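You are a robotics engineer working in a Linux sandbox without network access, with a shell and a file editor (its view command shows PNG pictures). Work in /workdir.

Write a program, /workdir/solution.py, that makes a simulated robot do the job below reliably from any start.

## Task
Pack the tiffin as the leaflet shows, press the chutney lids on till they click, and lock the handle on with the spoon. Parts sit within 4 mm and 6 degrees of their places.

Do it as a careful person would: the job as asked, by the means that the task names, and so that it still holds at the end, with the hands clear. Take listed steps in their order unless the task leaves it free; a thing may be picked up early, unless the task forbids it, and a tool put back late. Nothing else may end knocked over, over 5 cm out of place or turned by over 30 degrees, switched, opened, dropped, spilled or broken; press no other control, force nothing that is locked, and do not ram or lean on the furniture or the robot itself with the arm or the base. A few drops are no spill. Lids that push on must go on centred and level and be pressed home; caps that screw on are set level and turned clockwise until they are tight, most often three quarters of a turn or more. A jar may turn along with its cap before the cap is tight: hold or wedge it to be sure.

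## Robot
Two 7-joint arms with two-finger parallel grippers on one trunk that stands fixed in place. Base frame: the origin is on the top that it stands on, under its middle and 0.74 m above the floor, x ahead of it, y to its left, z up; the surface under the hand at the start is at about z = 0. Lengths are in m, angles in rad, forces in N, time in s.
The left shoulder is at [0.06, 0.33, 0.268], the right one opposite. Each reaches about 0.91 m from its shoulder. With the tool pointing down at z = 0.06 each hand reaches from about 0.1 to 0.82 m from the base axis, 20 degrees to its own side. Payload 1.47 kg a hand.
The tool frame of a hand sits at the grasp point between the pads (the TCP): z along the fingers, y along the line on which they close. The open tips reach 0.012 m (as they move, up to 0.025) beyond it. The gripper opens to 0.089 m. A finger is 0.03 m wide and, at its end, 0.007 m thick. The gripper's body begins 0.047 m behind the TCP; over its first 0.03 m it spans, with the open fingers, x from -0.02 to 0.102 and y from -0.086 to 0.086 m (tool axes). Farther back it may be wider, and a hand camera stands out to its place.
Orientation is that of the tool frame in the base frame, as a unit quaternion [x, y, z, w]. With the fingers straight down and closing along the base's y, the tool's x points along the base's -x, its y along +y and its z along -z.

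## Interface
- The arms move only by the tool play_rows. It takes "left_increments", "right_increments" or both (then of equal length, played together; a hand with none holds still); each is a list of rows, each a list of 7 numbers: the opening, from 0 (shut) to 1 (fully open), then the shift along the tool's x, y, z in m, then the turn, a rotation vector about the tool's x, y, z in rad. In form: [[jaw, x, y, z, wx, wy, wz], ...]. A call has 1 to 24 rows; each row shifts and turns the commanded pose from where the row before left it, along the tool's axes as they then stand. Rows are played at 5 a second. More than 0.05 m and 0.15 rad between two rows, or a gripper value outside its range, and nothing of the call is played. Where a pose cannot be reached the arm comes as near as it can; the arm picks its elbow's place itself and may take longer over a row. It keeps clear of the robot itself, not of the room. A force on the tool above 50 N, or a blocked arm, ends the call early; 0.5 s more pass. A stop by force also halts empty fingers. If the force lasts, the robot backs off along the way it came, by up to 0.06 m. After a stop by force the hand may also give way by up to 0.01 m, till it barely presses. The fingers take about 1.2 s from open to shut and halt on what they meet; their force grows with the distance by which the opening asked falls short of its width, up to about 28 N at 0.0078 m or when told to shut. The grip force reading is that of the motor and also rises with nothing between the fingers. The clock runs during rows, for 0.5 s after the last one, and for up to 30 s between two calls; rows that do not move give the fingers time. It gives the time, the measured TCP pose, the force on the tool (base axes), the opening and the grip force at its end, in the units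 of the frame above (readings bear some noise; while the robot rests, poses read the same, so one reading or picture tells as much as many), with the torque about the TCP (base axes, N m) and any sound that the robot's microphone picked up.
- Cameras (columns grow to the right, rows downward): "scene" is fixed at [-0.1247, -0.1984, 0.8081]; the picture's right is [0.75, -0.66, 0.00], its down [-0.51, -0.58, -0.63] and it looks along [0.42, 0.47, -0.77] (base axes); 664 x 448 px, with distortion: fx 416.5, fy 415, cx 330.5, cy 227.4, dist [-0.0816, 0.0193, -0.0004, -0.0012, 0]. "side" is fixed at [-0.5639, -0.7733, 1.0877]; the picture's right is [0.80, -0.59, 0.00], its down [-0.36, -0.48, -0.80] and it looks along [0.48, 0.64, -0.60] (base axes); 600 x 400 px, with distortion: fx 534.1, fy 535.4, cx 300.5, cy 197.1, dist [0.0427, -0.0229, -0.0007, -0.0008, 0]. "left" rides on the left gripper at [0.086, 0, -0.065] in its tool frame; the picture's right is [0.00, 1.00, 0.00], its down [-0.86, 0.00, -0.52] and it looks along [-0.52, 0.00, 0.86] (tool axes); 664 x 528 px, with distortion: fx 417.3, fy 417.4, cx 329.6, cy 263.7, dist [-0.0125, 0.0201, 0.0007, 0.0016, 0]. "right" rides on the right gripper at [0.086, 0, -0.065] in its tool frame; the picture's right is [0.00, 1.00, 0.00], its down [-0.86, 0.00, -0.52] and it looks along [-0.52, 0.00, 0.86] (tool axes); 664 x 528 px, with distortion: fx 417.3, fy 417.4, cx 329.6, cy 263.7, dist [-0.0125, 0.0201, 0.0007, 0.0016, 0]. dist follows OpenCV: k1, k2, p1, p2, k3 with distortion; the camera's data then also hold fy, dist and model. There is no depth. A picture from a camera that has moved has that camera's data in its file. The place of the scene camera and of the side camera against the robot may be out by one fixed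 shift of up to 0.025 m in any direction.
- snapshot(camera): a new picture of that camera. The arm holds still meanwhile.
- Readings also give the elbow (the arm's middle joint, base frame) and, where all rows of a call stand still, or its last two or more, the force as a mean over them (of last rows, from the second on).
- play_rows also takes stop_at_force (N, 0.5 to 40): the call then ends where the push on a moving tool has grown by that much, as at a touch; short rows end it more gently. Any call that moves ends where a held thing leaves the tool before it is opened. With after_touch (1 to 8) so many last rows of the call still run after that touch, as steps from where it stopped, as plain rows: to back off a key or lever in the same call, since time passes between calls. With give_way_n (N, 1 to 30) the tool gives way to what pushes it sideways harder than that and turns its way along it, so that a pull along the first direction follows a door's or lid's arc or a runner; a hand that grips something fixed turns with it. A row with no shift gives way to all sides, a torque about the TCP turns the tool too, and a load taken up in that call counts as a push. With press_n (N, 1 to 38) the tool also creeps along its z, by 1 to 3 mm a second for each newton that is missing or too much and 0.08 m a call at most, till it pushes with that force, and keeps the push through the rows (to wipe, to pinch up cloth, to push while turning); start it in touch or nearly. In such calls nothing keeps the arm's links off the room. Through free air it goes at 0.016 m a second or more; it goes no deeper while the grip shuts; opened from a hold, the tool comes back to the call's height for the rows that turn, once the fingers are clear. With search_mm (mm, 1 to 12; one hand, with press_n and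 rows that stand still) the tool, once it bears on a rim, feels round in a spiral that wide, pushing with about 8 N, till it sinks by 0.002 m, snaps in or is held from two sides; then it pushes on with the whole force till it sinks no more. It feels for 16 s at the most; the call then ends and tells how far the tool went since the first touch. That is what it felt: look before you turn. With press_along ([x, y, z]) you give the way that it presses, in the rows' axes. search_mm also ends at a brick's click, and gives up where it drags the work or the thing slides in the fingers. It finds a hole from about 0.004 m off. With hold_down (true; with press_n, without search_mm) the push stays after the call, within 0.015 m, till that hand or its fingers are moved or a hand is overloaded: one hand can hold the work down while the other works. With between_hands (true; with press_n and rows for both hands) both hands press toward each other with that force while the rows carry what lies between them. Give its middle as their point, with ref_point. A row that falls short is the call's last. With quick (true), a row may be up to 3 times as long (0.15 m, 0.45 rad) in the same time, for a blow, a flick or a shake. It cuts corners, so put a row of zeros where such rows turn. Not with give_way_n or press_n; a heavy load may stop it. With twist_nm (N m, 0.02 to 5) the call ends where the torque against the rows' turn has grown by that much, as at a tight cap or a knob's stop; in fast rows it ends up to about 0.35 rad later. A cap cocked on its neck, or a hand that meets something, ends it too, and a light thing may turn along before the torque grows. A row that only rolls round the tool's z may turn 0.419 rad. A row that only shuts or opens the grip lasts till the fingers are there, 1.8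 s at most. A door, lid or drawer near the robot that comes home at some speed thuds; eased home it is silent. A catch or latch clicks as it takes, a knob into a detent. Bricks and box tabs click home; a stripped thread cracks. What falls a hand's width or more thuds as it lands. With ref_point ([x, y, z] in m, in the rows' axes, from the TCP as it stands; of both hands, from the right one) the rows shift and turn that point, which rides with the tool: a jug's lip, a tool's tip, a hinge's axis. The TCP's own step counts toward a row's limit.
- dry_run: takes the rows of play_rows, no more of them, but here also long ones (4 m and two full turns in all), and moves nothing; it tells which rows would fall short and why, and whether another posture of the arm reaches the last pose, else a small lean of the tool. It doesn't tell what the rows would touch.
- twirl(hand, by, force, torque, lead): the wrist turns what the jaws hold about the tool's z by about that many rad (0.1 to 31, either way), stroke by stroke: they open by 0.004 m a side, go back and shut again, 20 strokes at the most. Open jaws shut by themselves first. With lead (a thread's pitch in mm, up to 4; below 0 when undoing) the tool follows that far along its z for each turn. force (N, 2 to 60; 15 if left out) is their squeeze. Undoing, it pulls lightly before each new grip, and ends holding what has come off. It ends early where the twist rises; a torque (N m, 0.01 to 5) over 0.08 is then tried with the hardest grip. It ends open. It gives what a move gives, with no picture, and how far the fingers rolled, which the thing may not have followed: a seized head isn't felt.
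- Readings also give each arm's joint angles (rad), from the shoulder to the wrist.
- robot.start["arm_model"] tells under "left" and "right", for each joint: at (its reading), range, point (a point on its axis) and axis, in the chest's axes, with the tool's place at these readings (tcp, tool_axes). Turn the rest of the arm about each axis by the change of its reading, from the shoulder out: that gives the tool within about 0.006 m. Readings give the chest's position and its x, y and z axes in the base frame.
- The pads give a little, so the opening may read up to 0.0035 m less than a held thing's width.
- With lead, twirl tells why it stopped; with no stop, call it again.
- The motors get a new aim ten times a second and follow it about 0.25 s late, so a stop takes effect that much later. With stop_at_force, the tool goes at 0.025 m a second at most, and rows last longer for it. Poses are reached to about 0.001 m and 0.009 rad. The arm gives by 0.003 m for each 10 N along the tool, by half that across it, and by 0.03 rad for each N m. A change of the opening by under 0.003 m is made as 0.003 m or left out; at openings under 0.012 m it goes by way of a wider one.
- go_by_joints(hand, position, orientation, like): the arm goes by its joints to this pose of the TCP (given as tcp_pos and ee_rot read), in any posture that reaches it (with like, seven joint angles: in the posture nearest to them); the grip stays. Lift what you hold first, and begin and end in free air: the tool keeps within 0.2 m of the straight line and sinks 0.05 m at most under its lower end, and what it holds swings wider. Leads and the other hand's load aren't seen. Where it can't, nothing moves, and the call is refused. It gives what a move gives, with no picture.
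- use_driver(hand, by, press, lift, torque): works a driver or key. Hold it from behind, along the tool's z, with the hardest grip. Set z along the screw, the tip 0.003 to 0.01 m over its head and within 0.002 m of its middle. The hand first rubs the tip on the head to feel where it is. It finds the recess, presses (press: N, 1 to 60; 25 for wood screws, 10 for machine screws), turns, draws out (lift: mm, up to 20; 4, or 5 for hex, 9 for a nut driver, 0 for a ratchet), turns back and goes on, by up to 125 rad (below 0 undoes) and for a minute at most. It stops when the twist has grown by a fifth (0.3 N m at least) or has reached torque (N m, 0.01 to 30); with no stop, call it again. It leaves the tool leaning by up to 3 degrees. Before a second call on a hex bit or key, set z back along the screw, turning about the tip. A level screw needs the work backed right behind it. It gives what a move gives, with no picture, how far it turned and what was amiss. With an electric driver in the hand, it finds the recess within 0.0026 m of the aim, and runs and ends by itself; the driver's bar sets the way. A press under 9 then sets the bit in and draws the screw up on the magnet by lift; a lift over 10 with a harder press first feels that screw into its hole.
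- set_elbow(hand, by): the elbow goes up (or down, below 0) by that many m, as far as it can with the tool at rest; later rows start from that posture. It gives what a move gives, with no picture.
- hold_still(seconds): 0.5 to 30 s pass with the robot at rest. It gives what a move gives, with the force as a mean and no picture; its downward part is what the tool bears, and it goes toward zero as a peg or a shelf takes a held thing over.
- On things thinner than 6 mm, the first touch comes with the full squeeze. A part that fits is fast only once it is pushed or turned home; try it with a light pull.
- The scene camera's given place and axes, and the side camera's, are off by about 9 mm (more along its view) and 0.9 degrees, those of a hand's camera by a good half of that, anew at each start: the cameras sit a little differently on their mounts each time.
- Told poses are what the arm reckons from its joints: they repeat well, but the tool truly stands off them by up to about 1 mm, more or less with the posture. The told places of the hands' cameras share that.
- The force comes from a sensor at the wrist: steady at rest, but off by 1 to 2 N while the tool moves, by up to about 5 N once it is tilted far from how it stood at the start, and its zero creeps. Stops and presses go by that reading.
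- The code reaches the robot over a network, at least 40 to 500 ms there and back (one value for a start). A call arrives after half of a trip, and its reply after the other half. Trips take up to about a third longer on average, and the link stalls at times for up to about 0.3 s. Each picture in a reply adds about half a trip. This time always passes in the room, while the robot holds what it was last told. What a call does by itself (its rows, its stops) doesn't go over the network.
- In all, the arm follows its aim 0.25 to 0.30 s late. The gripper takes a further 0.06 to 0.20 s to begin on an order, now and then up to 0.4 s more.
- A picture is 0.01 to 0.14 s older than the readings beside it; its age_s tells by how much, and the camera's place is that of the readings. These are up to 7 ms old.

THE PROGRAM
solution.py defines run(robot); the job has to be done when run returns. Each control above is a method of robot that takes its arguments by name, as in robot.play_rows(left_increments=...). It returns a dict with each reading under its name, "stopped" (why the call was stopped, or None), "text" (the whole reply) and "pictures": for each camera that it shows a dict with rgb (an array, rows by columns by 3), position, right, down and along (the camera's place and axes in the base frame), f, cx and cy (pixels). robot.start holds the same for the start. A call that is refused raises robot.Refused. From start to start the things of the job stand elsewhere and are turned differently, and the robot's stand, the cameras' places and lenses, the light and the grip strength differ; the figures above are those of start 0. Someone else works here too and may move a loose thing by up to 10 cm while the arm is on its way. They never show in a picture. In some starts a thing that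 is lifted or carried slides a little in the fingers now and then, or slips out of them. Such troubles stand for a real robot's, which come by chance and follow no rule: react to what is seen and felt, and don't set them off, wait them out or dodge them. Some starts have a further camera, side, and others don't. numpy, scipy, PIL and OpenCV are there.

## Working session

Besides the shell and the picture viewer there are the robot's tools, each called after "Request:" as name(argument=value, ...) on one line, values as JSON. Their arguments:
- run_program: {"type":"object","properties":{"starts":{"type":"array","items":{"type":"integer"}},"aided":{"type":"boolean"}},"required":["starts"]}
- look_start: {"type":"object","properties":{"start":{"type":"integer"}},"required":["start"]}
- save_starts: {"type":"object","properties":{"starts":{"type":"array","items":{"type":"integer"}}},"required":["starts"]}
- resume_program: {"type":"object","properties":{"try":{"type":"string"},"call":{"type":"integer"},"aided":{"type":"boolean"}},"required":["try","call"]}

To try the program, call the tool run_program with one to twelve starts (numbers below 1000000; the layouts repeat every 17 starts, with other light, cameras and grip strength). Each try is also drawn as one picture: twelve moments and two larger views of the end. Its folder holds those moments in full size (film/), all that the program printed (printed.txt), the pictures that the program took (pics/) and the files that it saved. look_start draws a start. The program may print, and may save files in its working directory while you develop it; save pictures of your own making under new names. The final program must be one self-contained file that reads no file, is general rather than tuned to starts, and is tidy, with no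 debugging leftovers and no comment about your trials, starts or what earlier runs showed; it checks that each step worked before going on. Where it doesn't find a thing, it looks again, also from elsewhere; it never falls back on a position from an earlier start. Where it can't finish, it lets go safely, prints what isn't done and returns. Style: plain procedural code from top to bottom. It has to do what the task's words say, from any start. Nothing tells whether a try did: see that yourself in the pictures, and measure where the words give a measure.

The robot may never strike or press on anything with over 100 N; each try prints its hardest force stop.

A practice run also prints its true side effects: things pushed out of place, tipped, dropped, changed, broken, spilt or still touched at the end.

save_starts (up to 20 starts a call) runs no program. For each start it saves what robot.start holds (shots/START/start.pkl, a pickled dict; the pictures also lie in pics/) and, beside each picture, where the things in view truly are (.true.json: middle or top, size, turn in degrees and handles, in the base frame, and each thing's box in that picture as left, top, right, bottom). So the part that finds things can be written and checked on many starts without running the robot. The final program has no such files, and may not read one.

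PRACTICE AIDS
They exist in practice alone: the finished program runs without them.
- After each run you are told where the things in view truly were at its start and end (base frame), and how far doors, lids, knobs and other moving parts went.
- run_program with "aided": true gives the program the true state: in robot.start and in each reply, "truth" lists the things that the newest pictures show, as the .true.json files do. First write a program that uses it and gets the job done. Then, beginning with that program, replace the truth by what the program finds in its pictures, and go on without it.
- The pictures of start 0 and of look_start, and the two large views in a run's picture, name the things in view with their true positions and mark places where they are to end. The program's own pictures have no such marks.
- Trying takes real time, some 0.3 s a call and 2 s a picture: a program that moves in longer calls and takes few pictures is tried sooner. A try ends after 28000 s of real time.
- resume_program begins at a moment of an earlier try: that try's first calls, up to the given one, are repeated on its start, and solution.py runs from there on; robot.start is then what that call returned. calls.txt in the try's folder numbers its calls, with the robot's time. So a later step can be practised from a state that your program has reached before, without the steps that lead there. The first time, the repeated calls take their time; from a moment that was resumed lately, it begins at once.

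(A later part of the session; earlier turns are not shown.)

```bash
cd /workdir && cat src/m4*.py src/m5*.py src/m6*.py
```

```text
# ---------------------------------------------------------------- the shapes of the parts (drawn in mm)

def ring(radius, z, other_radius=None, x=0.0):
    angles = np.linspace(0, 2 * np.pi, 73)
    return np.c_[x + radius * np.cos(angles), (other_radius or radius) * np.sin(angles), np.full(73, float(z))]


def oblong(x_from, x_to, y_from, y_to, z):
    return np.array([(x_from, y_from, z), (x_to, y_from, z), (x_to, y_to, z), (x_from, y_to, z), (x_from, y_from, z)])


def mirrored(line, signs=((1, 1), (-1, 1), (1, -1), (-1, -1))):
    return [np.array(line, float) * (x, y, 1) for x, y in signs]


def dotted(lines, gap):
    """Points along some lines, each with its line's direction: rows of x, y, z, dx, dy, dz."""
    rows = [np.zeros((0, 6))]
    for line in lines:
        line = np.array(line, float)
        steps = np.diff(line, axis=0)
        lengths = np.linalg.norm(steps, axis=1) + 1e-9
        ends = np.cumsum(lengths)
        count = max(1, round(ends[-1] / gap))
        along = (np.arange(count) + 0.5) * ends[-1] / count
        index = np.searchsorted(ends, along)
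        ways = steps[index] / lengths[index, None]
        rows.append(np.c_[line[index + 1] - ways * (ends[index] - along)[:, None], ways])
    return np.vstack(rows)


def shape(level, plan, patch, edges=(), details=(), bodies=(), period=0.0):
    """A kind of part.

    level: the height of its plainest outline; plan: upright cylinders (x, y, radius, top) that cover it;
    patch: lines along which it shows its colour; edges and details: its sharp upper edges;
    bodies: convex pieces that show as outlines; period: the turn after which it looks the same.
    """
    return {"level": level * MM, "top": plan[0][3] * MM, "plan": np.array(plan) * MM, "period": period,
            "patch": dotted([np.array(line) * MM for line in patch], 4 * MM)[:, :3],
            "edges": dotted([np.array(line) * MM for line in edges], 4 * MM),
            "details": dotted([np.array(line) * MM for line in details], 1.5 * MM),
            "bodies": [np.array(body) * MM for body in bodies]}


def tin_shape(height, dividers):
    ears = [line for y in (10.2, 12.2) for line in mirrored([(61, y, height - 3), (67.5, y, height - 3)])]
    return shape(height - 1, [(0, 0, 60, height), (57, 0, 15, height), (-57, 0, 15, height)], [ring(35, height)],
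                 edges=[ring(57.4, height - 1), ring(60.2, height - 1)] + dividers, details=ears, period=np.pi)


DIVIDER = mirrored([(-52, 1, 24.5), (52, 1, 24.5)], ((1, 1), (1, -1)))
CROSS_DIVIDER = mirrored([(1, 4, 24.5), (1, 52, 24.5)])
CROSS_EDGES = dotted([line * MM for line in CROSS_DIVIDER], 3 * MM)
UPRIGHTS = mirrored([(x, y, z) for x in (61.5, 64.5)
                     for y, z in ((-9, 3), (-9, 170), (-4, 179), (4, 179), (9, 170), (9, 3))], ((1, 1), (-1, 1)))
SHAPES = {
    "carrier": shape(4, [(0, 0, 66, 4)], [ring(40, 4)], edges=[ring(65, 3.5)[3:34], ring(65, 3.5)[39:70]],
                     details=mirrored(oblong(61.5, 64.5, -4, 4, 179), ((1, 1), (-1, 1))), bodies=UPRIGHTS, period=np.pi),
    "two-part tin": tin_shape(50, DIVIDER),
    "four-part tin": tin_shape(50, DIVIDER + CROSS_DIVIDER),
    "cover": tin_shape(18, []),
    "handle": shape(2.5, [(0, y, 16, 50) for y in (-28, -9, 9, 28)] + [(x, 0, 20, 3) for x in (-60, -30, 30, 60)],
                    mirrored([(35, 8, 2.5), (55, 8, 2.5)]),
                    edges=mirrored([(14, 16, 2.5), (71, 16, 2.5)]) + mirrored([(76, 0, 2.5), (76, 12, 2.5)])
                    + mirrored([(11, 19, 2.5), (11, 37, 2.5)]),
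                    details=mirrored(oblong(60, 66, -10.3, 10.3, 2.5), ((1, 1), (-1, 1))), period=np.pi),
    "spoon": shape(2.5, [(x, 0, 8, 7) for x in range(-88, 50, 16)] + [(64, 0, 15, 7), (80, 0, 15, 7)],
                   [[(-80, 0, 2.5), (85, 0, 2.5)]],
                   edges=mirrored([(-88, 4.5, 2.5), (48, 4.5, 2.5)], ((1, 1), (1, -1))),
                   details=[ring(22, 6.5, 14, 72), [(-88.5, 4.5, 2.5), (-94, 2, 2.5), (-94, -2, 2.5), (-88.5, -4.5, 2.5)]],
                   period=2 * np.pi),
    "roll": shape(11, [(x, 0, 14, 22) for x in range(-30, 31, 10)], [oblong(-32, 32, -6, 6, 15)],
                  bodies=[np.vstack([ring(11, x, 14, 11)[:, ::-1] for x in (-42, 42)])], period=np.pi),
    "laddu": shape(14.5, [(0, 0, 17, 30)], [ring(9, 14.5)],
                   bodies=[np.vstack([ring(16.1 * np.cos(angle), 14.5 + 15 * np.sin(angle))[::2]
                                      for angle in np.linspace(-1.45, 1.45, 17)])]),
    "pot": shape(28, [(0, 0, 20, 28)], [ring(13, 28)], edges=[ring(20, 28)], details=[ring(18.4, 28)],
                 bodies=[np.vstack([ring(18.8, 0), ring(20, 28)])]),
    "lid": shape(9, [(0, 0, 23, 10)], [ring(15, 10)], edges=[ring(21.7, 10)],
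                 bodies=[np.vstack([ring(22.7, 0), ring(22.8, 9), ring(21.7, 10)])]),
}
TINTS = {"steel": (0.345, 0.335, 0.045, 0.03), "yellow": (0.47, 0.363, 0.04, 0.022), "orange": (0.55, 0.33, 0.045, 0.03),
         "red": (0.62, 0.21, 0.09, 0.05), "green": (0.29, 0.47, 0.07, 0.07)}


# ---------------------------------------------------------------- finding parts in pictures

def likeness(rgb, tint):
    red, green, red_spread, green_spread = TINTS[tint]
    colour = shares(rgb)
    return np.exp(-0.5 * (((colour[..., 0] - red) / red_spread) ** 2 + ((colour[..., 1] - green) / green_spread) ** 2))


def edge_field(rgb, faint):
    """The way across the edge at each pixel as a doubled angle; its length nears 1 where the edge is plain."""
    across, down = (cv2.Scharr(rgb, cv2.CV_32F, *order, scale=1 / 32) for order in ((1, 0), (0, 1)))
    xx, yy, xy = (cv2.transform(a * b, np.ones((1, 3))) for a, b in ((across, across), (down, down), (across, down)))
    return np.dstack([xx - yy, 2 * xy]) / (xx + yy + faint ** 2)[..., None]


def doubled(normals):
    return np.c_[normals[:, 0] ** 2 - normals[:, 1] ** 2, 2 * normals[:, 0] * normals[:, 1]]


def behind_wall(points, eye, pose, height):
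    """Which points the round wall of a tin, or of the stack, hides from the eye."""
    start = moved(inverse(pose), points)
    way = moved(inverse(pose), eye) - start
    a, b = (way[:, :2] ** 2).sum(axis=1) + 1e-12, (way[:, :2] * start[:, :2]).sum(axis=1)
    root = b * b - a * ((start[:, :2] ** 2).sum(axis=1) - 0.0585 ** 2)
    crossings = (-b + np.sqrt(np.maximum(root, 0)) * np.array([[1], [-1]])) / a
    return (root > 0) & np.any((crossings > 0) & (start[:, 2] + crossings * way[:, 2] < height), axis=0)


def edges_in_view(form, pose, picture):
    """The edge points of a part that a picture shows, in the part's frame, and the way across each in the picture."""
    outlines = []
    for body in form["bodies"]:
        corners = cv2.convexHull(np.float32(project(picture, moved(pose, body))), returnPoints=False).ravel()
        outlines.append(body[np.r_[corners, corners[0]]])
    edges = np.vstack([form["edges"], form["details"], dotted(outlines, 2 * MM if len(outlines) == 1 else 10 * MM)])
    points, eye = moved(pose, edges[:, :3]), picture["pose"][:3, 3]
    pixels = project(picture, points)
    along = project(picture, moved(pose, edges[:, :3] + 0.2 * MM * edges[:, 3:])) - pixels
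    shown = sample(picture["seen"], pixels) > 0
    for wall in picture.get("walls", []) + ([(pose, form["top"] - MM)] if form["plan"][0, 2] == 60 * MM else []):
        shown &= ~behind_wall(points, eye, *wall)
    normals = along[:, ::-1] * (1, -1) / (np.linalg.norm(along, axis=1, keepdims=True) + 1e-9)
    return edges[shown, :3], normals[shown]


def views_of(form, pose, pictures):
    views = [(picture, *edges_in_view(form, pose, picture)) for picture in pictures]
    return [view for view in views if len(view[1]) >= 8]


def edge_scores(views, poses):
    """How well the edges agree with the pictures, from 0 to 1, for each of several nearby poses."""
    total = np.zeros(len(poses))
    for picture, points, normals in views:
        pixels = project(picture, points @ poses[:, :3, :3].transpose(0, 2, 1) + poses[:, None, :3, 3])
        total += (sample(picture["field"], pixels) * doubled(normals)).sum(axis=(1, 2))
    return total / max(16, sum(len(points) for _, points, _ in views))


def edge_score(form, pose, pictures):
    return edge_scores(views_of(form, pose, pictures), pose[None])[0]


def tint_score(form, tint, pose, pictures):
    values = [np.zeros(1)]
    for picture in pictures:
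        pixels = project(picture, moved(pose, form["patch"]))
        values.append(likeness(sample(picture["rgb"], pixels), tint)[sample(picture["seen"], pixels) > 0])
    return np.concatenate(values).mean()


def nearest_edges(picture, pixels, normals, reach):
    """How far along each normal the picture's edge lies, in pixels, and how plain it is."""
    steps = np.arange(-2 * reach - 1, 2 * reach + 1.1, 0.25)
    profile = sample(picture["rgb"], pixels[:, None] + steps[:, None] * normals[:, None])
    slope = np.linalg.norm(ndimage.gaussian_filter1d(profile, 2, axis=1, order=1, mode="nearest"), axis=2) * 4
    before, here, after = slope[:, :-2], slope[:, 1:-1], slope[:, 2:]
    merit = ((here >= before) & (here > after)) * here / (here + 12) * np.exp(-0.5 * (steps[1:-1] / reach) ** 2)
    best = (np.arange(len(pixels)), merit.argmax(axis=1))
    between = (after[best] - before[best]) / (2 * (2 * here[best] - before[best] - after[best]) + 1e-6)
    return steps[1:-1][best[1]] + 0.25 * np.clip(between, -1, 1), (merit[best] > 0) * here[best] ** 2 / (here[best] ** 2 + 40)


def fit(form, pose, pictures, spread, pivot=None):
    """Moves a part's pose until its edges lie on those of the pictures.

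    spread is how far it may be off: three shifts and three turns in the axes of pivot.
    """
    pivot, spread = pose if pivot is None else pivot, np.array(spread) + 1e-7
    rest = inverse(pivot) @ pose
    views, chance, six = views_of(form, pose, pictures), np.random.default_rng(0), np.zeros(6)
    for width in (1, 0.7, 0.4, 0.25, 0.15, 0.08):
        tries = six + np.vstack([np.zeros(6), chance.normal(size=(300, 6))]) * spread * width
        poses = np.tile(np.eye(4), (len(tries), 1, 1))
        poses[:, :3, 3], poses[:, :3, :3] = tries[:, :3], Rotation.from_rotvec(tries[:, 3:]).as_matrix()
        six = tries[(edge_scores(views, pivot @ poses @ rest) - 0.003 * ((tries / spread) ** 2).sum(axis=1)).argmax()]
    for reach in (2.5, 2, 1.5, 1.5):
        poses = [pivot @ twist(six + change) @ rest for change in np.vstack([np.zeros(6), np.diag(spread) * 0.01])]
        rows = [np.zeros((0, 8))]
        for picture, points, normals in views_of(form, poses[0], pictures):
            pixels = np.array([project(picture, moved(nearby, points)) for nearby in poses])
            slopes = ((pixels[1:] - pixels[0]) * normals).sum(axis=2).T * 100
            rows.append(np.column_stack([slopes, *nearest_edges(picture, pixels[0], normals, reach)]))
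        rows, step = np.vstack(rows), np.zeros(6)
        for _ in range(5):
            weight = rows[:, 7] / (1 + ((rows[:, 6] - rows[:, :6] @ step) / (0.5 * reach)) ** 2)
            weighted = rows[:, :6].T * weight
            step = np.linalg.solve(weighted @ rows[:, :6] + np.eye(6), weighted @ rows[:, 6] - six / spread)
        six = six + step * spread
    return pivot @ twist(six) @ rest


def level_spread(form, shift, rise=0.0):
    return shift, shift, rise, 0, 0, shift / 0.06 if form["period"] else 0


def best_views(pictures, pose, count=5):
    """The pictures that see a place from nearest and steepest."""
    def cost(picture):
        way = picture["pose"][:3, 3] - pose[:3, 3]
        return way @ way / way[2]
    near = moved(pose, ring(0.03, 0.02)[::9])
    return sorted((picture for picture in pictures if sample(picture["seen"], project(picture, near)).mean() > 0.6),
                  key=cost)[:count]


def likely_places(form, tint, pictures, box, floor, count):
    """Rough poses at which the pictures, laid flat at the part's height, show its outline and its colour."""
    step = 1.5 * MM
    size = int((np.hypot(*form["plan"][:, :2].T) + form["plan"][:, 2]).max() / step) + 3
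    grid = level_grid(np.add(box, np.array([-1, 1, -1, 1]) * size * step), floor + form["level"], step).astype(np.float32)
    layers, weights = np.zeros(grid.shape, np.float32), np.full(grid.shape[:2], 0.05, np.float32)
    for picture in pictures:
        eye = picture["pose"][:3, 3]
        near = np.ix_(abs(grid[:, 0, 1] - eye[1]) < 0.4, abs(grid[0, :, 0] - eye[0]) < 0.4)
        if min(grid[near].shape) < 3:
            continue
        pixels = project(picture, grid[near])
        flat = cv2.GaussianBlur(sample(picture["rgb"], pixels), (0, 0), 0.6)
        weight = sample(picture["seen"], pixels) * ((eye[2] - grid[0, 0, 2]) / np.linalg.norm(grid[near] - eye, axis=2)) ** 4
        layers[near] += np.dstack([edge_field(flat, 8), likeness(flat, tint)]) * weight[..., None]
        weights[near] += weight
    layers = cv2.split(layers / weights[..., None])
    outlines = [body[np.r_[corners, corners[0]]] for body in form["bodies"]
                for corners in [cv2.convexHull(np.float32(body[:, :2]), returnPoints=False).ravel()]]
    edges = form["edges"][abs(form["edges"][:, 2] - form["level"]) < 2 * MM]
    edges = dotted(outlines, 2 * MM) if len(outlines) == 1 else np.vstack(
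        [edges, form["details"][(abs(form["details"][:, 2] - form["level"]) < 5 * MM) & (len(form["plan"]) > 3)][::2]])
    best, best_yaw = np.zeros(weights.shape), np.zeros(weights.shape)
    for yaw in np.arange(0, form["period"], 2 / size) if len(form["plan"]) > 3 else [0.0]:
        stencil = np.zeros((2 * size + 1, 2 * size + 1, 3), np.float32)
        cells = np.int32(np.round(moved(at(yaw=yaw), edges[:, :3]) / step)) + size
        np.add.at(stencil[..., :2], (cells[:, 1], cells[:, 0]), -doubled(moved(at(yaw=yaw), edges[:, 3:])) / len(cells))
        cells = np.int32(np.round(moved(at(yaw=yaw), form["patch"]) / step)) + size
        np.add.at(stencil[..., 2], (cells[:, 1], cells[:, 0]), 1 / len(cells))
        first, second, colour = (cv2.filter2D(layer, -1, mask, borderType=cv2.BORDER_CONSTANT)
                                 for layer, mask in zip(layers, cv2.split(stencil)))
        score = (first + second) * (colour + 0.1)
        best_yaw[score > best] = yaw
        best = np.maximum(best, score)
    peaks = np.argwhere((best == ndimage.maximum_filter(best, 15)) & (best > 0.04))
    peaks = sorted(map(tuple, peaks), key=lambda peak: -best[peak])[:count]
    return [at(*grid[peak][:2], floor, best_yaw[peak]) for peak in peaks]


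def detect(kind, tint, pictures, box, floor, count):
    """Sightings (score, pose) of a kind of part that stands on a level at height floor within a box, best first."""
    form, found = SHAPES[kind], []
    for pose in likely_places(form, tint, pictures, box, floor, count):
        near = best_views(pictures, pose)
        if form["period"] and len(form["plan"]) <= 3:
            pose = fit(form, pose, near, (2 * MM, 2 * MM, 0, 0, 0, 0))
            pose = max((pose @ at(yaw=yaw) for yaw in np.arange(0, np.pi, 1.5 * DEG)),
                       key=lambda turned: edge_score(form, turned, near[:3]))
        pose = fit(form, pose, near, level_spread(form, 1.5 * MM, 0.3 * MM))
        score = edge_score(form, pose, near) * min(1, 1.6 * tint_score(form, tint, pose, near))
        if kind.endswith("tin"):
            crossed = edge_score(dict(form, edges=CROSS_EDGES, details=CROSS_EDGES[:0]), pose, near) > 0.3
            score *= crossed == (kind == "four-part tin")
        found.append((score, pose))
    return sorted(found, key=lambda sighting: -sighting[0])


# ---------------------------------------------------------------- looking round

SIGHT = np.array([-0.33, 0, 0.944])
HEADINGS = np.arange(12) * 30 * DEG


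def eye_on(spot, distance, heading, pitch=0.0, lean=0.0):
    """The tool pose from which the hand's camera sees a spot clear of the fingers."""
    axes = (tool_down(heading=heading, pitch=pitch) @ twist([0, 0, 0, lean, 0, 0]))[:3, :3]
    return frame(spot - axes @ (LENS + distance * SIGHT), axes)


def parking_posture(hand):
    """A posture high up and as far to the arm's own side as the room allows."""
    around = (POLE_BALLS, np.zeros((0, 4)))
    for bearing in -SENSE[hand] * np.arange(1.1, -0.5, -0.1):
        x, y = SHOULDER[hand][:2] + 0.3 * np.array([np.cos(bearing), np.sin(bearing)])
        joints = joints_for(hand, tool_down(x, y, 0.36, bearing + np.pi), 0)
        if clearance(hand, joints, hand_balls(FULL_OPEN), around) > 0.045:
            break
    return joints


def park(hand):
    goal = state["parked"][hand]
    return np.abs(joints_now(hand) - goal).max() < 0.05 or travel(hand, goal)


def look_from(hand, tools):
    """Takes a picture from the first of some tool poses that the arm can get to."""
    around, wrists = surroundings(hand), dict.fromkeys([wrist_of(hand, joints_now(hand)), WRISTS[0]])
    for wrist, tool in itertools.product(wrists, tools):
        joints = best_posture(hand, wrist, tool, hand_balls(opening_now(hand)), around, margin=0.012)
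        if joints is not None and travel(hand, joints):
            return [take_picture(hand)]
    return []


def look_round_the_room():
    """Each hand turns on the spot and takes pictures, before any arm goes anywhere."""
    pictures = []
    for hand in HANDS:
        joints, own = joints_now(hand), []
        for roll in np.copysign(1, joints[6]) * np.linspace(2.6, -2.6, 6):
            if go_to_posture(hand, np.r_[joints[:6], roll]) or not own:
                own.append(take_picture(hand))
        state["balance"][hand] = balance_colours(own)
        for picture in own:
            correct(picture)
        pictures += own
    state["room"] = measure_room(pictures)
    state["parked"] = {hand: parking_posture(hand) for hand in HANDS}
    note("room", [state["room"][key] for key in ("front", "left", "leaflets")])  #DBG
    return pictures


def survey(hand, phase=0):
    """Pictures of the hand's side of the table, from all sorts of heights and angles."""
    manners = ((0.34, 0, 0), (0.36, -0.35, 0.2), (0.45, 0.2, -0.25), (0.33, -0.2, -0.25), (0.42, 0.1, 0.3))
    room, pictures = state["room"], []
    ends = (room["left"] - 0.14, room["left"] - 1.0)
    rows = np.linspace(ends[0], min(0.15, ends[0] - 0.3), 3) if hand == "left" else \
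        np.linspace(ends[1], max(0.0, ends[1] + 0.3), 3)
    spots = [(x, y, 0) for index, y in enumerate(rows) for x in (0.17, 0.35, 0.52)[::1 - 2 * (index % 2)]]
    park(OTHER[hand])
    for index, spot in enumerate(spots, phase):
        distance, pitch, lean = manners[index % len(manners)]
        headings = sorted(HEADINGS, key=lambda heading: -np.cos(heading - 1.3 * index))
        pictures += look_from(hand, [eye_on(np.array(spot), distance + more, heading, pitch, lean)
                                     for more in (0, 0.05) for heading in headings])
    return pictures
```

```bash
cd /workdir && cat src/m7*.py src/m8*.py
```

```text
# ---------------------------------------------------------------- the parts and their places

# In the leaflet's order: name, kind, tint, the part that it goes onto, and its place on that in mm.
LEAFLET = (
    ("carrier", "carrier", "steel", "carrier", (0, 0, 0)),
    ("lower tin", "two-part tin", "steel", "carrier", (0, 0, 4)),
    ("first roll", "roll", "yellow", "lower tin", (0, 19, 6)),
    ("second roll", "roll", "yellow", "lower tin", (0, -19, 6)),
    ("middle tin", "two-part tin", "steel", "carrier", (0, 0, 48)),
    ("red pot", "pot", "red", "middle tin", (0, 28.5, 6)),
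    ("green pot", "pot", "green", "middle tin", (0, -28.5, 6)),
    ("red lid", "lid", "red", "red pot", (0, 0, 21)),
    ("green lid", "lid", "green", "green pot", (0, 0, 21)),
    ("upper tin", "four-part tin", "steel", "carrier", (0, 0, 92)),
    ("first laddu", "laddu", "orange", "upper tin", (22, 22, 6)),
    ("second laddu", "laddu", "orange", "upper tin", (-22, -22, 6)),
    ("third laddu", "laddu", "orange", "upper tin", (-22, 22, 6)),
    ("fourth laddu", "laddu", "orange", "upper tin", (22, -22, 6)),
    ("cover", "cover", "steel", "carrier", (0, 0, 136)),
    ("handle", "handle", "steel", "carrier", (0, 0, 154)),
    ("spoon", "spoon", "steel", "carrier", (15.7, 0, 157.6)),
)
RESTS_AT = {"roll": 4 * MM, "laddu": 4 * MM, "spoon": 16 * MM}
VESSELS = ("two-part tin", "four-part tin", "cover")
UPRIGHT_TOP = 179 * MM


def posts_of(kind, pose):
    """Upright cylinders (x, y, radius, top) that cover a part."""
    plan = SHAPES[kind]["plan"]
    if kind == "carrier":
        plan = np.vstack([plan, list(itertools.product((0.063, -0.063), (0.005, -0.005), [0.005], [UPRIGHT_TOP]))])
    return np.insert(moved(pose, plan[:, [0, 1, 3]]), 2, plan[:, 2], axis=1)


def known_parts(ignore=()):
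    return [part for name, part in state["parts"].items() if name not in ignore and part["pose"] is not None]


def posts_of_things(ignore):
    return np.vstack([np.zeros((0, 4))] + [posts_of(part["kind"], part["pose"]) for part in known_parts(ignore)])


def part_balls(name, pose):
    """Small balls that cover the underside and the upper edges of a part."""
    points = np.vstack([ring(max(radius * share - 4 * MM, MM), z)[::4 if radius * share > 0.05 else 12] + (x, y, 0)
                        for x, y, radius, top in state["parts"][name]["form"]["plan"]
                        for share, z in [(1, 4 * MM)] + [(0.5, 4 * MM)] * int(radius > 0.03) + [(1, top)] * int(top > 0.04)])
    return np.c_[moved(pose, points), np.full(len(points), 5 * MM)]


def gap_to_part(part, points):
    """How near some points come to a part. Room above it counts threefold."""
    x, y, z = moved(inverse(part["pose"]), points).T
    kind, plan, radius = part["kind"], part["form"]["plan"], np.hypot(x, y)
    above = 3 * (z - part["form"]["top"])
    if kind in VESSELS:
        gaps = [(abs(radius - 58.5 * MM) - 1.5 * MM, above), (abs(abs(x) - 64 * MM) - 4 * MM, abs(y) - 12 * MM, above)]
        dividers = {"two-part tin": [y], "four-part tin": [x, y], "cover": []}[kind]
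        gaps += [(abs(across) - MM, radius - 57 * MM, 3 * (z - 24.5 * MM)) for across in dividers]
    elif kind == "laddu":
        gaps = [(np.hypot(radius, np.maximum(z - 14.5 * MM, 0)) - 16.3 * MM,)]
    else:
        gaps = [(np.hypot(x - post[0], y - post[1]) - post[2], 3 * (z - post[3])) for post in plan]
    if kind == "carrier":
        gaps.append((abs(abs(x) - 63 * MM) - 1.5 * MM, abs(y) - 9 * MM, z - UPRIGHT_TOP))
    return min(np.max(sides, axis=0).min() for sides in gaps)


def overlaps(kind, pose, others):
    """Whether a part in this pose would share its room with one of the others."""
    mine, low = posts_of(kind, pose), pose[2, 3]
    for other in others:
        posts = posts_of(other["kind"], other["pose"])
        reach = mine[:, None, 2] + posts[:, 2] - np.linalg.norm(mine[:, None, :2] - posts[:, :2], axis=2)
        if reach.max() > 12 * MM and abs(low - other["pose"][2, 3]) < 0.03:
            return True
    return False


def find_parts(pictures):
    """Gives each part the best sighting that is left for it, the plainest first."""
    parts, room = state["parts"].values(), state["room"]
    looks = [(part["kind"], part["tint"]) for part in parts]
    box = (0.03, room["front"], room["left"] - 1.1, room["left"])
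    sightings = [(score, pose, look) for look in dict.fromkeys(looks)
                 for score, pose in detect(*look, pictures, box, RESTS_AT.get(look[0], 0), looks.count(look) + 3)]
    for part in parts:
        part["pose"] = None
    for score, pose, look in sorted(sightings, key=lambda sighting: -sighting[0]):
        wanting = [part for part in parts if part["pose"] is None and (part["kind"], part["tint"]) == look]
        if wanting and score > 0.42 and not overlaps(look[0], pose, known_parts()):
            wanting[0]["pose"] = pose
            note("found", wanting[0]["name"], round(score, 2), pose[:3, 3], round(yaw_of(pose) / DEG, 1), level=2)  #DBG
    return len(known_parts()) == len(parts)


def seat_of(part):
    return state["parts"][part["host"]]["pose"] @ part["place"]


def top_vessel():
    """The tin or cover that was last put into the carrier, or else the carrier."""
    return [part for part in state["parts"].values() if part["packed"] and part["kind"] in VESSELS + ("carrier",)][-1]


def relocate(part, pose):
    """Notes a part's new pose; what is packed onto it goes along."""
    change, part["pose"] = pose @ inverse(part["pose"]), pose
    for other in state["parts"].values():
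        if other["packed"] and other["host"] == part["name"] and other is not part:
            relocate(other, change @ other["pose"])


# ---------------------------------------------------------------- choosing grips

def grip(tools, wide, tight, width, loose, lowest=0.0):
    """How a kind of part is handled (lengths in mm).

    tools: tool poses in the part's frame; wide, tight, loose: the openings with which it is approached, held
    and let go; width: what the jaws read on it; lowest: how high the dividers keep the TCP over its seat.
    """
    return {"tools": tools, "wide": wide * MM, "tight": tight * MM, "width": width * MM, "loose": loose * MM,
            "lowest": lowest * MM}


def rim_grips(height):
    return [at(yaw=turn * DEG) @ tool_down(0, 57.8 * MM, height * MM, heading)
            for turn in (0, 15, -15, 30, -30) for heading in (0, np.pi)]


def middle_grips(height, shifts, pitch=0):
    """Grips across a part's middle, shifted along the pads, and pitched about the fingertips."""
    return [tool_down(0, 0, (height - 24) * MM, 0, pitch * DEG) @ at(shift * MM, 0, -24 * MM) for shift in shifts]


GRIPS = {
    "two-part tin": grip(rim_grips(53), 25, 0, 4.4, 16),
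    "four-part tin": grip(rim_grips(53), 25, 0, 4.4, 16),
    "cover": grip(rim_grips(35.5), 22, 0, 4.4, 14),
    "handle": grip([tool_down(0, 0, 56 * MM, np.pi / 2)], 36, 0, 13.6, 26),
    "spoon": grip([tool_down(73 * MM, 0, 4.5 * MM, np.pi, pitch * DEG) @ at(z=-16 * MM) for pitch in (18,)],
                  42, 18, 27.6, 36),
    "roll": grip(middle_grips(32, (0, -8, 8)), 42, 23, 24, 31, lowest=44.2),
    "laddu": grip(middle_grips(38, (8, -8, 10, -10)) + middle_grips(44.2, (8, -8)), 46, 28, 31.6, 35.5, lowest=44.2),
    "pot": grip(middle_grips(38, (-2, 2)) + middle_grips(39, (-5, 0), 12), 54, 34.5, 38.3, 44),
    "lid": grip(middle_grips(26.5, (-3, 3)) + middle_grips(27, (-7, -3), 12), 58, 38, 44.8, 50),
}
SPOON_RUN = 0.152


def slab(x_from, x_to, y_from, y_to, z):
    """Points 3 mm apart or less all over a level rectangle that is given in mm."""
    sides = [np.linspace(low, high, int((high - low) / 3) + 2) for low, high in ((x_from, x_to), (y_from, y_to))]
    return np.array(list(itertools.product(*sides, [z]))) * MM


def hand_points(opening):
    """Points all over the underside of the gripper and its camera, in the tool frame."""
    half, tip = opening / 2 / MM, tip_reach(opening) / MM
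    links = slab(-9, 9, half + 14, half + 50, tip)
    links[:, 2] -= np.interp(links[:, 1] / MM - half, (13, 19.5, 33, 50), (33, 43, 55, 72)) * MM
    corners = np.array(list(itertools.product((-15, 15), [half + 7], tip - np.arange(0, 45, 3)))) * MM
    finger = np.vstack([slab(-15, 15, half, half + 7, tip), slab(-9, 9, half + 7, half + 13, tip - 10), corners, links])
    return np.vstack([finger, finger * (1, -1, 1), slab(-23, 32, -51, 51, -47), slab(72, 106, -12, 12, -65),
                      slab(32, 72, -5, 5, -80), slab(-55, -23, -16, 16, -80), ring(45, -100) * MM])


def crowding(points, ignore):
    """A cost for how tight it is for a hand whose underside has these points; infinite if it does not fit."""
    near = [part for part in known_parts(ignore) if np.linalg.norm(part["pose"][:2, 3] - points[0, :2]) < 0.25]
    gap = min([gap_to_part(part, points) for part in near] + [0.02])
    if gap < 0.7 * MM:
        return np.inf
    room = state["room"]
    covered = sample(np.float32(~room["bare"]), (points[:, :2] - ROOM_BOX[::2]) / ROOM_STEP)
    unsure = (points[:, 2] < 0.02) * 3 + (points[:, 1] < room["clutter"] + 0.13) * (points[:, 2] < 0.19)
    return 0.004 / gap + (covered * unsure).sum() / 400


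def turns_of(part, step):
    """The turns about its own upright after which a part is the same; a round part turns in steps."""
    return [at(yaw=yaw) for yaw in np.arange(0, 2 * np.pi - 0.01, part["form"]["period"] or step)]


def drop_of(part, tool):
    """How far over its seat a part has to be let go."""
    return max(GRIPS[part["kind"]]["lowest"] - tool[2, 3], 0)


def way_in(part, tool, seat, final):
    """The poses of a part from where it sets out for a seat to where it is let go."""
    if not final:
        return [raised(seat, 0.06), seat]
    if part["kind"] == "spoon":
        return [seat @ at(SPOON_RUN + 0.004, 0, 0.015), seat @ at(SPOON_RUN), seat]
    return [raised(seat, UPRIGHT_TOP + 0.012 - seat[2, 3]), raised(seat, drop_of(part, tool))]


def pick_options(part, tool):
    """Ways (cost, turn of the part, tool poses) to take a part with a grip."""
    points, options = hand_points(GRIPS[part["kind"]]["wide"]), []
    for turn in turns_of(part, 15 * DEG):
        low = part["pose"] @ turn @ tool
        cost = crowding(moved(low, points), (part["name"],))
        options.append((cost, turn, [raised(low, 0.06), low]))
        options.append((cost + 0.5, turn, [raised(low, max(0.06, UPRIGHT_TOP + 0.012 - part["pose"][2, 3])), low]))
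    return options


def place_options(part, tool, seat, final):
    """Ways (cost, turn of the seat, tool poses) to set a part down with a grip."""
    points, options = hand_points(GRIPS[part["kind"]]["loose"]), []
    for turn in turns_of(part, (3 if final else 15) * DEG):
        tools = [pose @ tool for pose in way_in(part, tool, seat @ turn, final)]
        cost = 0 if part["kind"] == "spoon" else crowding(moved(tools[-1], points), (part["name"],))
        options.append((cost, turn, tools))
    return options


def best_approach(hand, wrist, options, tool_balls, ignore, limit):
    """The cheapest option that an arm can do for less than limit: (cost, turn, first posture)."""
    around = surroundings(hand, ignore, state["parked"][OTHER[hand]])
    best = (np.inf, None, None)
    for cost, turn, tools in sorted(options, key=lambda option: option[0]):
        if cost >= min(limit, best[0]):
            break
        for effort, joints in postures(hand, wrist, tools, tool_balls, (around[0], around[1][:0])):
            refused = any(np.abs(joints - other).max() < 0.15 for other in state["refused"])
            if cost + effort < best[0] and not refused and clearance(hand, joints, tool_balls, around) > 4 * MM:
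                best = (cost + effort, turn, joints)
    return best


def preference(hand, wrist):
    return 0.3 * (hand != state["at work"]) + 1.5 * (wrist != WRISTS[0])


def make_plan(part, seat, final=True):
    """The hand and the grip with which a part is best taken to a seat; the cost is infinite if there is none."""
    style, name, best = GRIPS[part["kind"]], part["name"], {"cost": np.inf}
    for index, tool in enumerate(style["tools"]):
        picks, places = pick_options(part, tool), place_options(part, tool, seat, final)
        laden = np.vstack([hand_balls(style["width"]), part_balls(name, inverse(tool))])
        for wrist, hand in itertools.product(WRISTS, HANDS):
            cost = 0.25 * (index // 2) + preference(hand, wrist)
            place = best_approach(hand, wrist, places, laden, (name,), best["cost"] - cost)
            pick = best_approach(hand, wrist, picks, hand_balls(style["wide"]), (), min(99, best["cost"]) - cost - place[0])
            if cost + place[0] + pick[0] < best["cost"]:
                best = {"cost": cost + place[0] + pick[0], "hand": hand, "tool": tool, "pick turn": pick[1],
                        "over part": pick[2], "seat turn": place[1], "over seat": place[2], "spot": None if final else seat}
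    return best


def plan_press(lid):
    """The hand, the tool pose and the posture over it with which shut fingers best press on a lid's middle."""
    best = {"cost": np.inf}
    for pitch, shift in ((0, 0), (12, -15)):
        tool = tool_down(z=lid["form"]["top"], pitch=pitch * DEG) @ at(shift * MM, 0, -tip_reach(0))
        lows = [lid["pose"] @ turn @ tool for turn in turns_of(lid, 6 * DEG)]
        options = [(crowding(moved(low, hand_points(0)), (lid["name"], lid["host"])) + 0.1 * pitch, low,
                    [raised(low, UPRIGHT_TOP + 0.04 - low[2, 3]), low]) for low in lows]
        for wrist, hand in itertools.product(WRISTS, HANDS):
            bias = preference(hand, wrist)
            cost, low, joints = best_approach(hand, wrist, options, hand_balls(0), (), best["cost"] - bias)
            if cost + bias < best["cost"]:
                best = {"cost": cost + bias, "hand": hand, "low": low, "over": joints}
    return best


def plan_relay(part):
    """A plan that sets a part down on a free spot from which it can be taken to its seat."""
    room, middle = state["room"], state["parts"]["carrier"]["pose"]
    free = np.float32(ndimage.distance_transform_edt(room["bare"]) * ROOM_STEP)
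    spots = [at(x, y, 0, yaw) for x in np.arange(0.2, 0.5, 0.04) for y in np.arange(-0.2, 0.45, 0.04)
             for yaw in np.arange(0, part["form"]["period"] + 0.01, np.pi / 4)]
    others = posts_of_things((part["name"],)) * (1, 1, 1, 0)
    for spot in sorted(spots, key=lambda spot: apart(spot, at(0.4, middle[1, 3] / 2))):
        posts = posts_of(part["kind"], spot) * (1, 1, 1, 0)
        gap = min((sample(free, (posts[:, :2] - ROOM_BOX[::2]) / ROOM_STEP) - posts[:, 2]).min(),
                  gap_between(posts[:, [0, 1, 3, 2]], others[:, [0, 1, 3, 2]]))
        if gap > 0.015 and apart(spot, part["pose"]) > 0.03 and make_plan(dict(part, pose=spot), seat_of(part))["cost"] < np.inf:
            plan = make_plan(part, spot, final=False)
            if plan["cost"] < np.inf:
                return plan
    return {"cost": np.inf}
```

```bash
cd /workdir && cat src/m9*.py; cat dev/lg.sh dev/off.py
```

```text
# ---------------------------------------------------------------- keeping track of the parts

def hulls_of(kind, pose):
    return [moved(pose, np.vstack([ring(radius, 0), ring(radius, top)]) + (x, y, 0))
            for x, y, radius, top in SHAPES[kind]["plan"]]


def past_the_stack(part, pictures):
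    """The pictures without what the stack's wall and uprights hide of a part."""
    carrier, top = state["parts"]["carrier"], top_vessel()
    uprights = [] if part is carrier else [moved(carrier["pose"], upright * MM) for upright in UPRIGHTS]
    walls = [] if top is carrier or top is part else [(top["pose"], top["form"]["top"] - MM)]
    return [dict(masked(picture, uprights), walls=walls) for picture in pictures]


def track(part, pictures, shift, rise=0.0):
    """Brings a standing part's pose up to date; False if the pictures do not show it near its known place."""
    form, views = part["form"], past_the_stack(part, pictures)
    pose = fit(form, part["pose"], views, level_spread(form, shift, rise))
    score = edge_score(form, pose, views) * min(1, 2.5 * tint_score(form, part["tint"], pose, views) + part["packed"])
    note("track", part["name"], round(score, 2), "moved", (untwist(inverse(part["pose"]) @ pose) * 1000).round(1), "true", off_truth(part, pose))  #DBG
    if score > 0.35:
        relocate(part, pose)
    return score > 0.35


def look_at(hand, spot, distance, headings):
    """A picture of a spot from near each of some headings."""
    pictures = []
    for wanted in headings:
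        near = wanted + np.array([0, 25, -25, 50, -50, 75, -75]) * DEG
        pictures += look_from(hand, [eye_on(spot, distance + more, heading, pitch)
                                     for more, pitch in ((0, 0), (0.05, 0), (0.05, 0.25), (0.05, -0.3)) for heading in near])
    return pictures


def inspect_stack(hand):
    """Measures the carrier and what lies open in it from two sides; gives the names of the parts it missed."""
    carrier, parts = state["parts"]["carrier"], list(state["parts"].values())
    state["tag"] = "inspect"  #DBG
    sides = sorted(yaw_of(carrier["pose"]) + np.array([90, -90]) * DEG, key=lambda side: np.cos(side - yaw_of(tool_now(hand))))
    pictures = look_at(hand, moved(carrier["pose"], (0, 0, 0.07)), 0.255, sides)
    state["measured by"] = hand
    first = [part is top_vessel() for part in parts].index(True)
    shown = [carrier] + [part for part in parts[max(first, 1):] if part["packed"]]
    lidded = [part["host"] for part in shown if part["kind"] == "lid"]
    missed = [part["name"] for part in shown if part["name"] not in lidded
              and not track(part, pictures, (1.5 if part["tint"] == "steel" else 3) * MM, 0.7 * MM)]
    for lid in shown:
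        if lid["kind"] == "lid":
            state["parts"][lid["host"]]["pose"] = lid["pose"] @ inverse(lid["place"])
    return missed


def find_again(part, hand):
    """Looks for a part that is not where it was: round its last place first, then all over the table."""
    last, room = part["pose"][:3, 3] * (1, 1, 0), state["room"]
    state["tag"] = "search"  #DBG
    for phase in range(3):
        if phase:
            pictures = [picture for side in (hand, OTHER[hand]) for picture in survey(side, 2 * phase)]
            box = (0.0, room["front"], room["left"] - 1.15, room["left"])
        else:
            pictures = look_at(hand, last, 0.36, yaw_of(tool_now(hand)) + np.array([180, 60, -60]) * DEG)
            box = np.repeat(last[:2], 2) + (-0.14, 0.14, -0.14, 0.14)
        for score, pose in detect(part["kind"], part["tint"], pictures, box, 2 * MM, 8):
            note("search", part["name"], phase, round(score, 2), pose[:3, 3])  #DBG
            if score > 0.45 and not overlaps(part["kind"], pose, known_parts((part["name"],))):
                relocate(part, pose)
                return True
    return False


# ---------------------------------------------------------------- picking up and setting down

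def take_over(hand):
    state["at work"] = hand
    return park(OTHER[hand])


def reach(hand, joints, load=None):
    """Travels to a posture; one that cannot be reached is left out of later plans."""
    arrived = travel(hand, joints, load)
    if not arrived and not state["now"]["stopped"]:
        state["refused"].append(joints)
    return arrived


def rise_to(hand, height):
    aim = state["aim"][hand]
    return glide(hand, raised(aim, max(height - aim[2, 3], 3 * MM)))


def pick_up(part, plan):
    """Takes a part and lifts it."""
    hand, style = plan["hand"], GRIPS[part["kind"]]
    set_jaw(hand, style["wide"])
    if not reach(hand, plan["over part"]):
        return False
    height = state["aim"][hand][2, 3]
    part["pose"] = part["pose"] @ plan["pick turn"]
    glide(hand, raised(part["pose"] @ plan["tool"], 0.056))
    state["tag"] = "pick " + part["name"]  #DBG
    if not track(part, [take_picture(hand)], 4 * MM):
        rise_to(hand, height)
        find_again(part, hand)
        return False
    low = part["pose"] @ plan["tool"]
    if glide(hand, raised(low, 0.035)) and glide(hand, low, 2.5 * MM, 5):
        set_jaw(hand, style["tight"])
        note("grip", part["name"], opening_now(hand), state["now"][hand + "_grasp_force"], force_now(hand))  #DBG
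        if abs(opening_now(hand) - style["width"]) < 2.5 * MM:
            plan["held"] = inverse(plan["tool"])
            rise_to(hand, height)
            return True
        set_jaw(hand, style["wide"])
    rise_to(hand, height)
    return False


def measure_hold(part, plan):
    """Finds out how a part sits in the fingers and where its seat is; False if the fingers have lost it."""
    hand, form, kind = plan["hand"], part["form"], part["kind"]
    state["tag"] = "hold " + part["name"]  #DBG
    picture, tool = take_picture(hand), state["aim"][hand]
    if kind == "roll":
        form = dict(form, bodies=[form["bodies"][0] * (1, opening_now(hand) / 0.028, 1)])
    turns = {"laddu": (0, 0, 0), "roll": (0, 2, 1), "pot": (0.3, 1, 0), "lid": (0.3, 1, 0), "spoon": (0.3, 1, 1)}.get(kind, (1, 2, 1))
    spread = np.r_[np.array([2, 1, 0.7]) * MM * (0.3 if kind == "spoon" else 1), np.array(turns) * DEG]
    pose = fit(form, tool @ plan["held"], [picture], spread, tool @ at(z=0.015))
    score = edge_score(form, pose, [picture])
    note("hold", part["name"], round(score, 2), "off grip", (untwist(plan["tool"] @ inverse(tool) @ pose) * 1000).round(1), "true", off_truth(part, pose), opening_now(hand))  #DBG
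    if score < 0.35 or abs(opening_now(hand) - GRIPS[kind]["width"]) > 3 * MM:
        return False
    if np.linalg.norm((plan["tool"] @ inverse(tool) @ pose)[:3, 3]) > 2 * MM or kind in ("spoon", "pot", "lid"):
        plan["held"] = inverse(tool) @ pose
    if plan["spot"] is None and part["host"] != "carrier":
        track(state["parts"][part["host"]], [masked(picture, hulls_of(kind, pose))], 0.7 * MM)
    return True


def tool_over_seat(part, plan, height):
    """The tool pose that holds a part that far over its seat."""
    seat = seat_of(part) if plan["spot"] is None else plan["spot"]
    return raised(seat @ plan["seat turn"], height) @ inverse(plan["held"])


def set_down(part, plan):
    """Feels a held part down onto its seat; where it catches on the way, it is tried again a little to either side."""
    hand, drop = plan["hand"], drop_of(part, plan["tool"]) * (plan["spot"] is None)
    seat = seat_of(part)
    for side in (0, 1, -1, 2, -2, 3, -3):
        aside = at(*seat[:3, 0] * side * MM)
        if side:
            short = (tool_now(hand) - tool_over_seat(part, plan, 0))[2, 3]
            glide(hand, raised(state["aim"][hand], 3 * MM))
            glide(hand, aside @ tool_over_seat(part, plan, short + 5 * MM))
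        if glide(hand, aside @ tool_over_seat(part, plan, drop or 4 * MM), 2.5 * MM, 4) and not drop:
            glide(hand, aside @ tool_over_seat(part, plan, -3.5 * MM), 0.6 * MM, 2.5)
        short = (tool_now(hand) - tool_over_seat(part, plan, drop))[2, 3]
        note("lowered", part["name"], side, round(short * 1000, 1), force_now(hand))  #DBG
        if short < 3 * MM:
            return True
    return False


def lower(part, plan):
    """Lowers a held part onto its seat; False if it is lost or stopped on the way."""
    hand = plan["hand"]
    height = (state["aim"][hand] - tool_over_seat(part, plan, 0))[2, 3]
    for height in [height - 3 * MM] + [0.047] * bool(part["tint"] != "steel" and height > 0.06):
        if not (glide(hand, tool_over_seat(part, plan, height)) and measure_hold(part, plan)
                and glide(hand, tool_over_seat(part, plan, height + 2.5 * MM))):
            return False
    return set_down(part, plan)


def move_part(part, plan):
    """Carries a plan out; False if the part did not get there."""
    hand = plan["hand"]
    take_over(hand)
    if state["measured by"] != hand and plan["spot"] is None:
        inspect_stack(hand)
    if not pick_up(part, plan):
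        return False
    part["packed"] = False
    arrived = reach(hand, plan["over seat"], (part["name"], plan["held"]))
    height = state["aim"][hand][2, 3]
    if part["kind"] == "spoon" and plan["spot"] is None:
        placed = arrived and thread_spoon(part, plan)
    else:
        placed = arrived and (lower(part, plan) or rise_to(hand, height) and lower(part, plan))
    if not placed:
        state["tag"] = "failed"; take_picture(hand); note("FAILED", part["name"], off_truth(part, seat_of(part)), level=0); raise StopIteration  #DBG
    set_jaw(hand, GRIPS[part["kind"]]["loose"])
    part["pose"] = seat_of(part) if plan["spot"] is None else plan["spot"]
    part["packed"] = plan["spot"] is None
    rise_to(hand, height)
    return placed


def clicked():
    return any("snap" in sound or "click" in sound for sound in state["heard"])


def press_home(lid):
    """Presses on a lid with shut fingers, harder step by step, until it clicks."""
    plan = plan_press(lid)
    if plan["cost"] == np.inf:
        return False
    hand = plan["hand"]
    take_over(hand)
    set_jaw(hand, 0)
    if not reach(hand, plan["over"]):
        return False
    height = state["aim"][hand][2, 3]
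    if glide(hand, raised(plan["low"], 6 * MM), 2.5 * MM, 5):
        glide(hand, raised(plan["low"], -3 * MM), 0.6 * MM, 2.5)
        touch, here, free, give = state["aim"][hand], tool_now(hand), force_now(hand), np.zeros(2)
        note("touch", ((here - plan["low"])[:3, 3] * 1000).round(1), tilt_of(plan["low"]))  #DBG
        for _ in range(18):
            drift, push = (tool_now(hand) - here)[:3, 3], force_now(hand) - free
            note("press", push, (drift * 1000).round(1), (untwist(inverse(here) @ tool_now(hand))[3:] / DEG).round(1))  #DBG
            if clicked() or push[2] > 39 or drift[2] < -5 * MM:
                break
            # The loaded arm bends sideways as well; the aim leads against that, so that the pot is not dragged.
            error = drift[:2] - 0.15 * MM * push[:2]
            give += 0.4 * error
            aim = state["aim"][hand]
            if not play(hand, [untwist(inverse(aim) @ at(*(-give - 0.7 * error), -2.3 * MM) @ aim).tolist()]):
                break
        back = untwist(inverse(state["aim"][hand]) @ raised(touch, 3 * MM))
        play(hand, [(back / 8).tolist()] * 8)
    rise_to(hand, height)
    return clicked()


def thread_spoon(part, plan):
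    """Slides the held spoon through both uprights; where its tip butts, it is tried a little higher or lower."""
    def tool_at(out, up=1.5 * MM):
        return seat_of(part) @ at(out, 0, up) @ inverse(plan["held"])

    hand, pinch = plan["hand"], at(z=16 * MM)
    for out in (SPOON_RUN, SPOON_RUN - 4 * MM):
        if not (glide(hand, tool_at(out, 12 * MM), stop=3) and measure_hold(part, plan)):
            return False
    for face in (0.0645, -0.0615):
        out, measured = face + 0.094 - part["place"][0, 3], plan["held"]
        for droop, swerve in [(0.3, 0), (1.8, 0), (-1.2, 0), (3.3, 0), (-2.7, 0), (4.8, 0), (6.3, 0), (2, 3), (2, -3)]:
            plan["held"] = pinch @ twist(np.array([0, 0, 0, 0, droop, swerve]) / 167) @ inverse(pinch) @ measured
            glide(hand, tool_at(out + 3 * MM), 4 * MM, 4)
            through = glide(hand, tool_at(out - 9 * MM), 0.8 * MM, 1.5)
            note("poke", face, droop, swerve, through, force_now(hand), off_truth(part, tool_now(hand) @ plan["held"]))  #DBG
            if through:
                break
            glide(hand, at(*seat_of(part)[:3, 0] * 6 * MM) @ state["aim"][hand])
        else:
            glide(hand, tool_at(SPOON_RUN + 4 * MM))
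            return False
    glide(hand, tool_at(0, 0.5 * MM), MM, 2)
    return True


def pack(part):
    """Takes a part to its place in the carrier and checks that it sits there."""
    state["heard"] = []
    for _ in range(8):
        plan = make_plan(part, seat_of(part))
        if plan["cost"] == np.inf and not part["packed"]:
            plan = plan_relay(part)
        note("plan", part["name"], round(plan["cost"], 1), plan.get("hand"), plan.get("over part"), plan.get("over seat"), plan.get("spot") is not None)  #DBG
        if plan["cost"] == np.inf:
            return False
        if move_part(part, plan) and part["packed"]:
            if part["kind"] == "lid" and not any(clicked() or press_home(part) for _ in range(3)):
                return False
            missed = inspect_stack(state["at work"])
            note(part["name"], plan["hand"][0], missed or "", "seen", (untwist(inverse(seat_of(part)) @ part["pose"]) * 1000).round(1)[:3], "true", true_in_carrier(part), level=0)  #DBG
            if apart(seat_of(part), part["pose"]) < 2.3 * MM or part["kind"] not in ("pot", "laddu"):
                return True
    return False


def choose_spoon_side():
    """Turns the carrier's frame so that the spoon goes in from the end that is easier to reach."""
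    parts = state["parts"]
    carrier, spoon, costs = parts["carrier"], parts["spoon"], []
    state["parts"] = {"carrier": carrier, "spoon": spoon}
    for _ in range(2):
        carrier["pose"] = carrier["pose"] @ at(yaw=np.pi)
        cost = make_plan(spoon, seat_of(spoon))["cost"]
        costs.append((cost if cost < np.inf else 10 + plan_relay(spoon)["cost"], carrier["pose"]))
    carrier["pose"] = min(costs, key=lambda pair: pair[0])[1]
    state["parts"] = parts


def run(robot):
    state.clear()
    state.update({"robot": robot, "now": dict(robot.start), "refused": [], "at work": "right", "measured by": None,
                  "mount": dict.fromkeys(HANDS, np.zeros(6)), "balance": dict.fromkeys(HANDS, np.ones(3)),
                  "jaw": dict.fromkeys(HANDS, 1.0), "heard": [], "chance": np.random.default_rng(0)})
    state["aim"] = {hand: tool_now(hand) for hand in HANDS}
    state["parts"] = {name: {"name": name, "kind": kind, "tint": tint, "form": SHAPES[kind], "host": host,
                             "place": at(*np.multiply(place, MM)), "pose": None, "packed": kind == "carrier"}
                      for name, kind, tint, host, place in LEAFLET}
    pictures = look_round_the_room()
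    for phase in range(3):
        for hand in HANDS:
            pictures += survey(hand, phase)
            calibrate(hand, pictures)
        if find_parts(pictures):
            break
    posts = posts_of_things(())
    state["room"].update(bare=measure_room(pictures)["bare"], clutter=(posts[:, 1] - posts[:, 2]).min() - 0.13)
    choose_spoon_side()
    for part in list(state["parts"].values())[1:]:
        if not pack(part):
            print("Not done:", part["name"])
            break
#!/bin/bash
# lg.sh run_start t0 t1 [exclude-pattern]
awk -v a=$2 -v b=$3 '{t=substr($1,2)+0; if(t>=a&&t<=b)print}' /workdir/runs/$1/log.txt | grep -v "${4:- go \| picture \|found\| glide \[}" | sed -e 's/the force on the tool changed by as much as was asked; the commanded pose now lies on the row.s line, as far along as the tool got/FORCE/' -e 's/  */ /g' | cut -c1-230
import sys,glob,pickle,os
for m in sorted(glob.glob('/workdir/src/m*.py'))+['/workdir/src/dbg.py']: exec(compile(open(m).read(),m,'exec'))
state.update(offline=True,mount={h:np.zeros(6) for h in HANDS},balance={h:np.ones(3) for h in HANDS})
def reset(): state.update(mount={h:np.zeros(6) for h in HANDS},balance={h:np.ones(3) for h in HANDS})
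def loadp(f,use=False):
    d=pickle.load(open(f,'rb'))
    if use: state.update(mount=d['mount'],balance=d['balance'],room=d['room'],parts={n:dict(q,form=SHAPES[q['kind']]) for n,q in (d['parts'] or {}).items()},truth=d['truth'],now={h+'_joint angles':d['joints'][h] for h in HANDS})
    p=develop(d['raw'],d['hand'],d['tool'],d['opening']);p['d']=d;p['file']=f;return p
def tile(I,n,name='a'):
    I=list(I);H=max(i.shape[0] for i in I);W=max(i.shape[1] for i in I)
    I=[np.pad(np.uint8(np.clip(i,0,255)),((0,H-i.shape[0]),(0,W-i.shape[1]),(0,0))) for i in I]
    while len(I)%n:I.append(I[0]*0)
    cv2.imwrite(f'/workdir/pics/{name}.png',np.vstack([np.hstack(I[i:i+n]) for i in range(0,len(I),n)])[:,:,::-1])
def loadrun(d,cal=True):
    reset();F=sorted(glob.glob(d+'/p*.pkl'));P=[loadp(f) for f in F[:30]]
    for h in HANDS: state['balance'][h]=balance_colours([p for p in P[:12] if p['hand']==h])
    for l in open(d+'/log.txt'):
        if 'mount' in l:
            w=l.split('mount')[1];state['mount'][w.split()[0]]=np.array(w.split('[')[1].split(']')[0].split(),float)/1000
    for p in P:correct(p)
    T={}
    for p in P:
        for o in p['d']['truth'] or []:T[o['name'],round(o['centre'][0],2),round(o['centre'][1],2)]=o
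    return P,list(T.values())
def draw(p,items,zoom=3,pad=15,size=None):
    px=[project(p,moved(pose,edges_in_view(SHAPES[k],pose,p)[0])) for k,pose in items];A=np.vstack(px)
    lo=np.maximum(A.min(0)-pad,0).astype(int);hi=np.minimum(A.max(0)+pad,[664,528]).astype(int)
    if size:zoom=size/max(hi-lo)
    im=cv2.resize(p['raw'][lo[1]:hi[1],lo[0]:hi[0]],None,fx=zoom,fy=zoom,interpolation=cv2.INTER_CUBIC)
    for a,c in zip(px,itertools.cycle([(255,0,255),(0,80,255),(0,255,255)])):
        for u in a: cv2.circle(im,tuple(np.int32(((u-lo+0.5)*zoom-0.5)*16).tolist()),18,c,-1,cv2.LINE_AA,4)
    return im[::-1,::-1]
```

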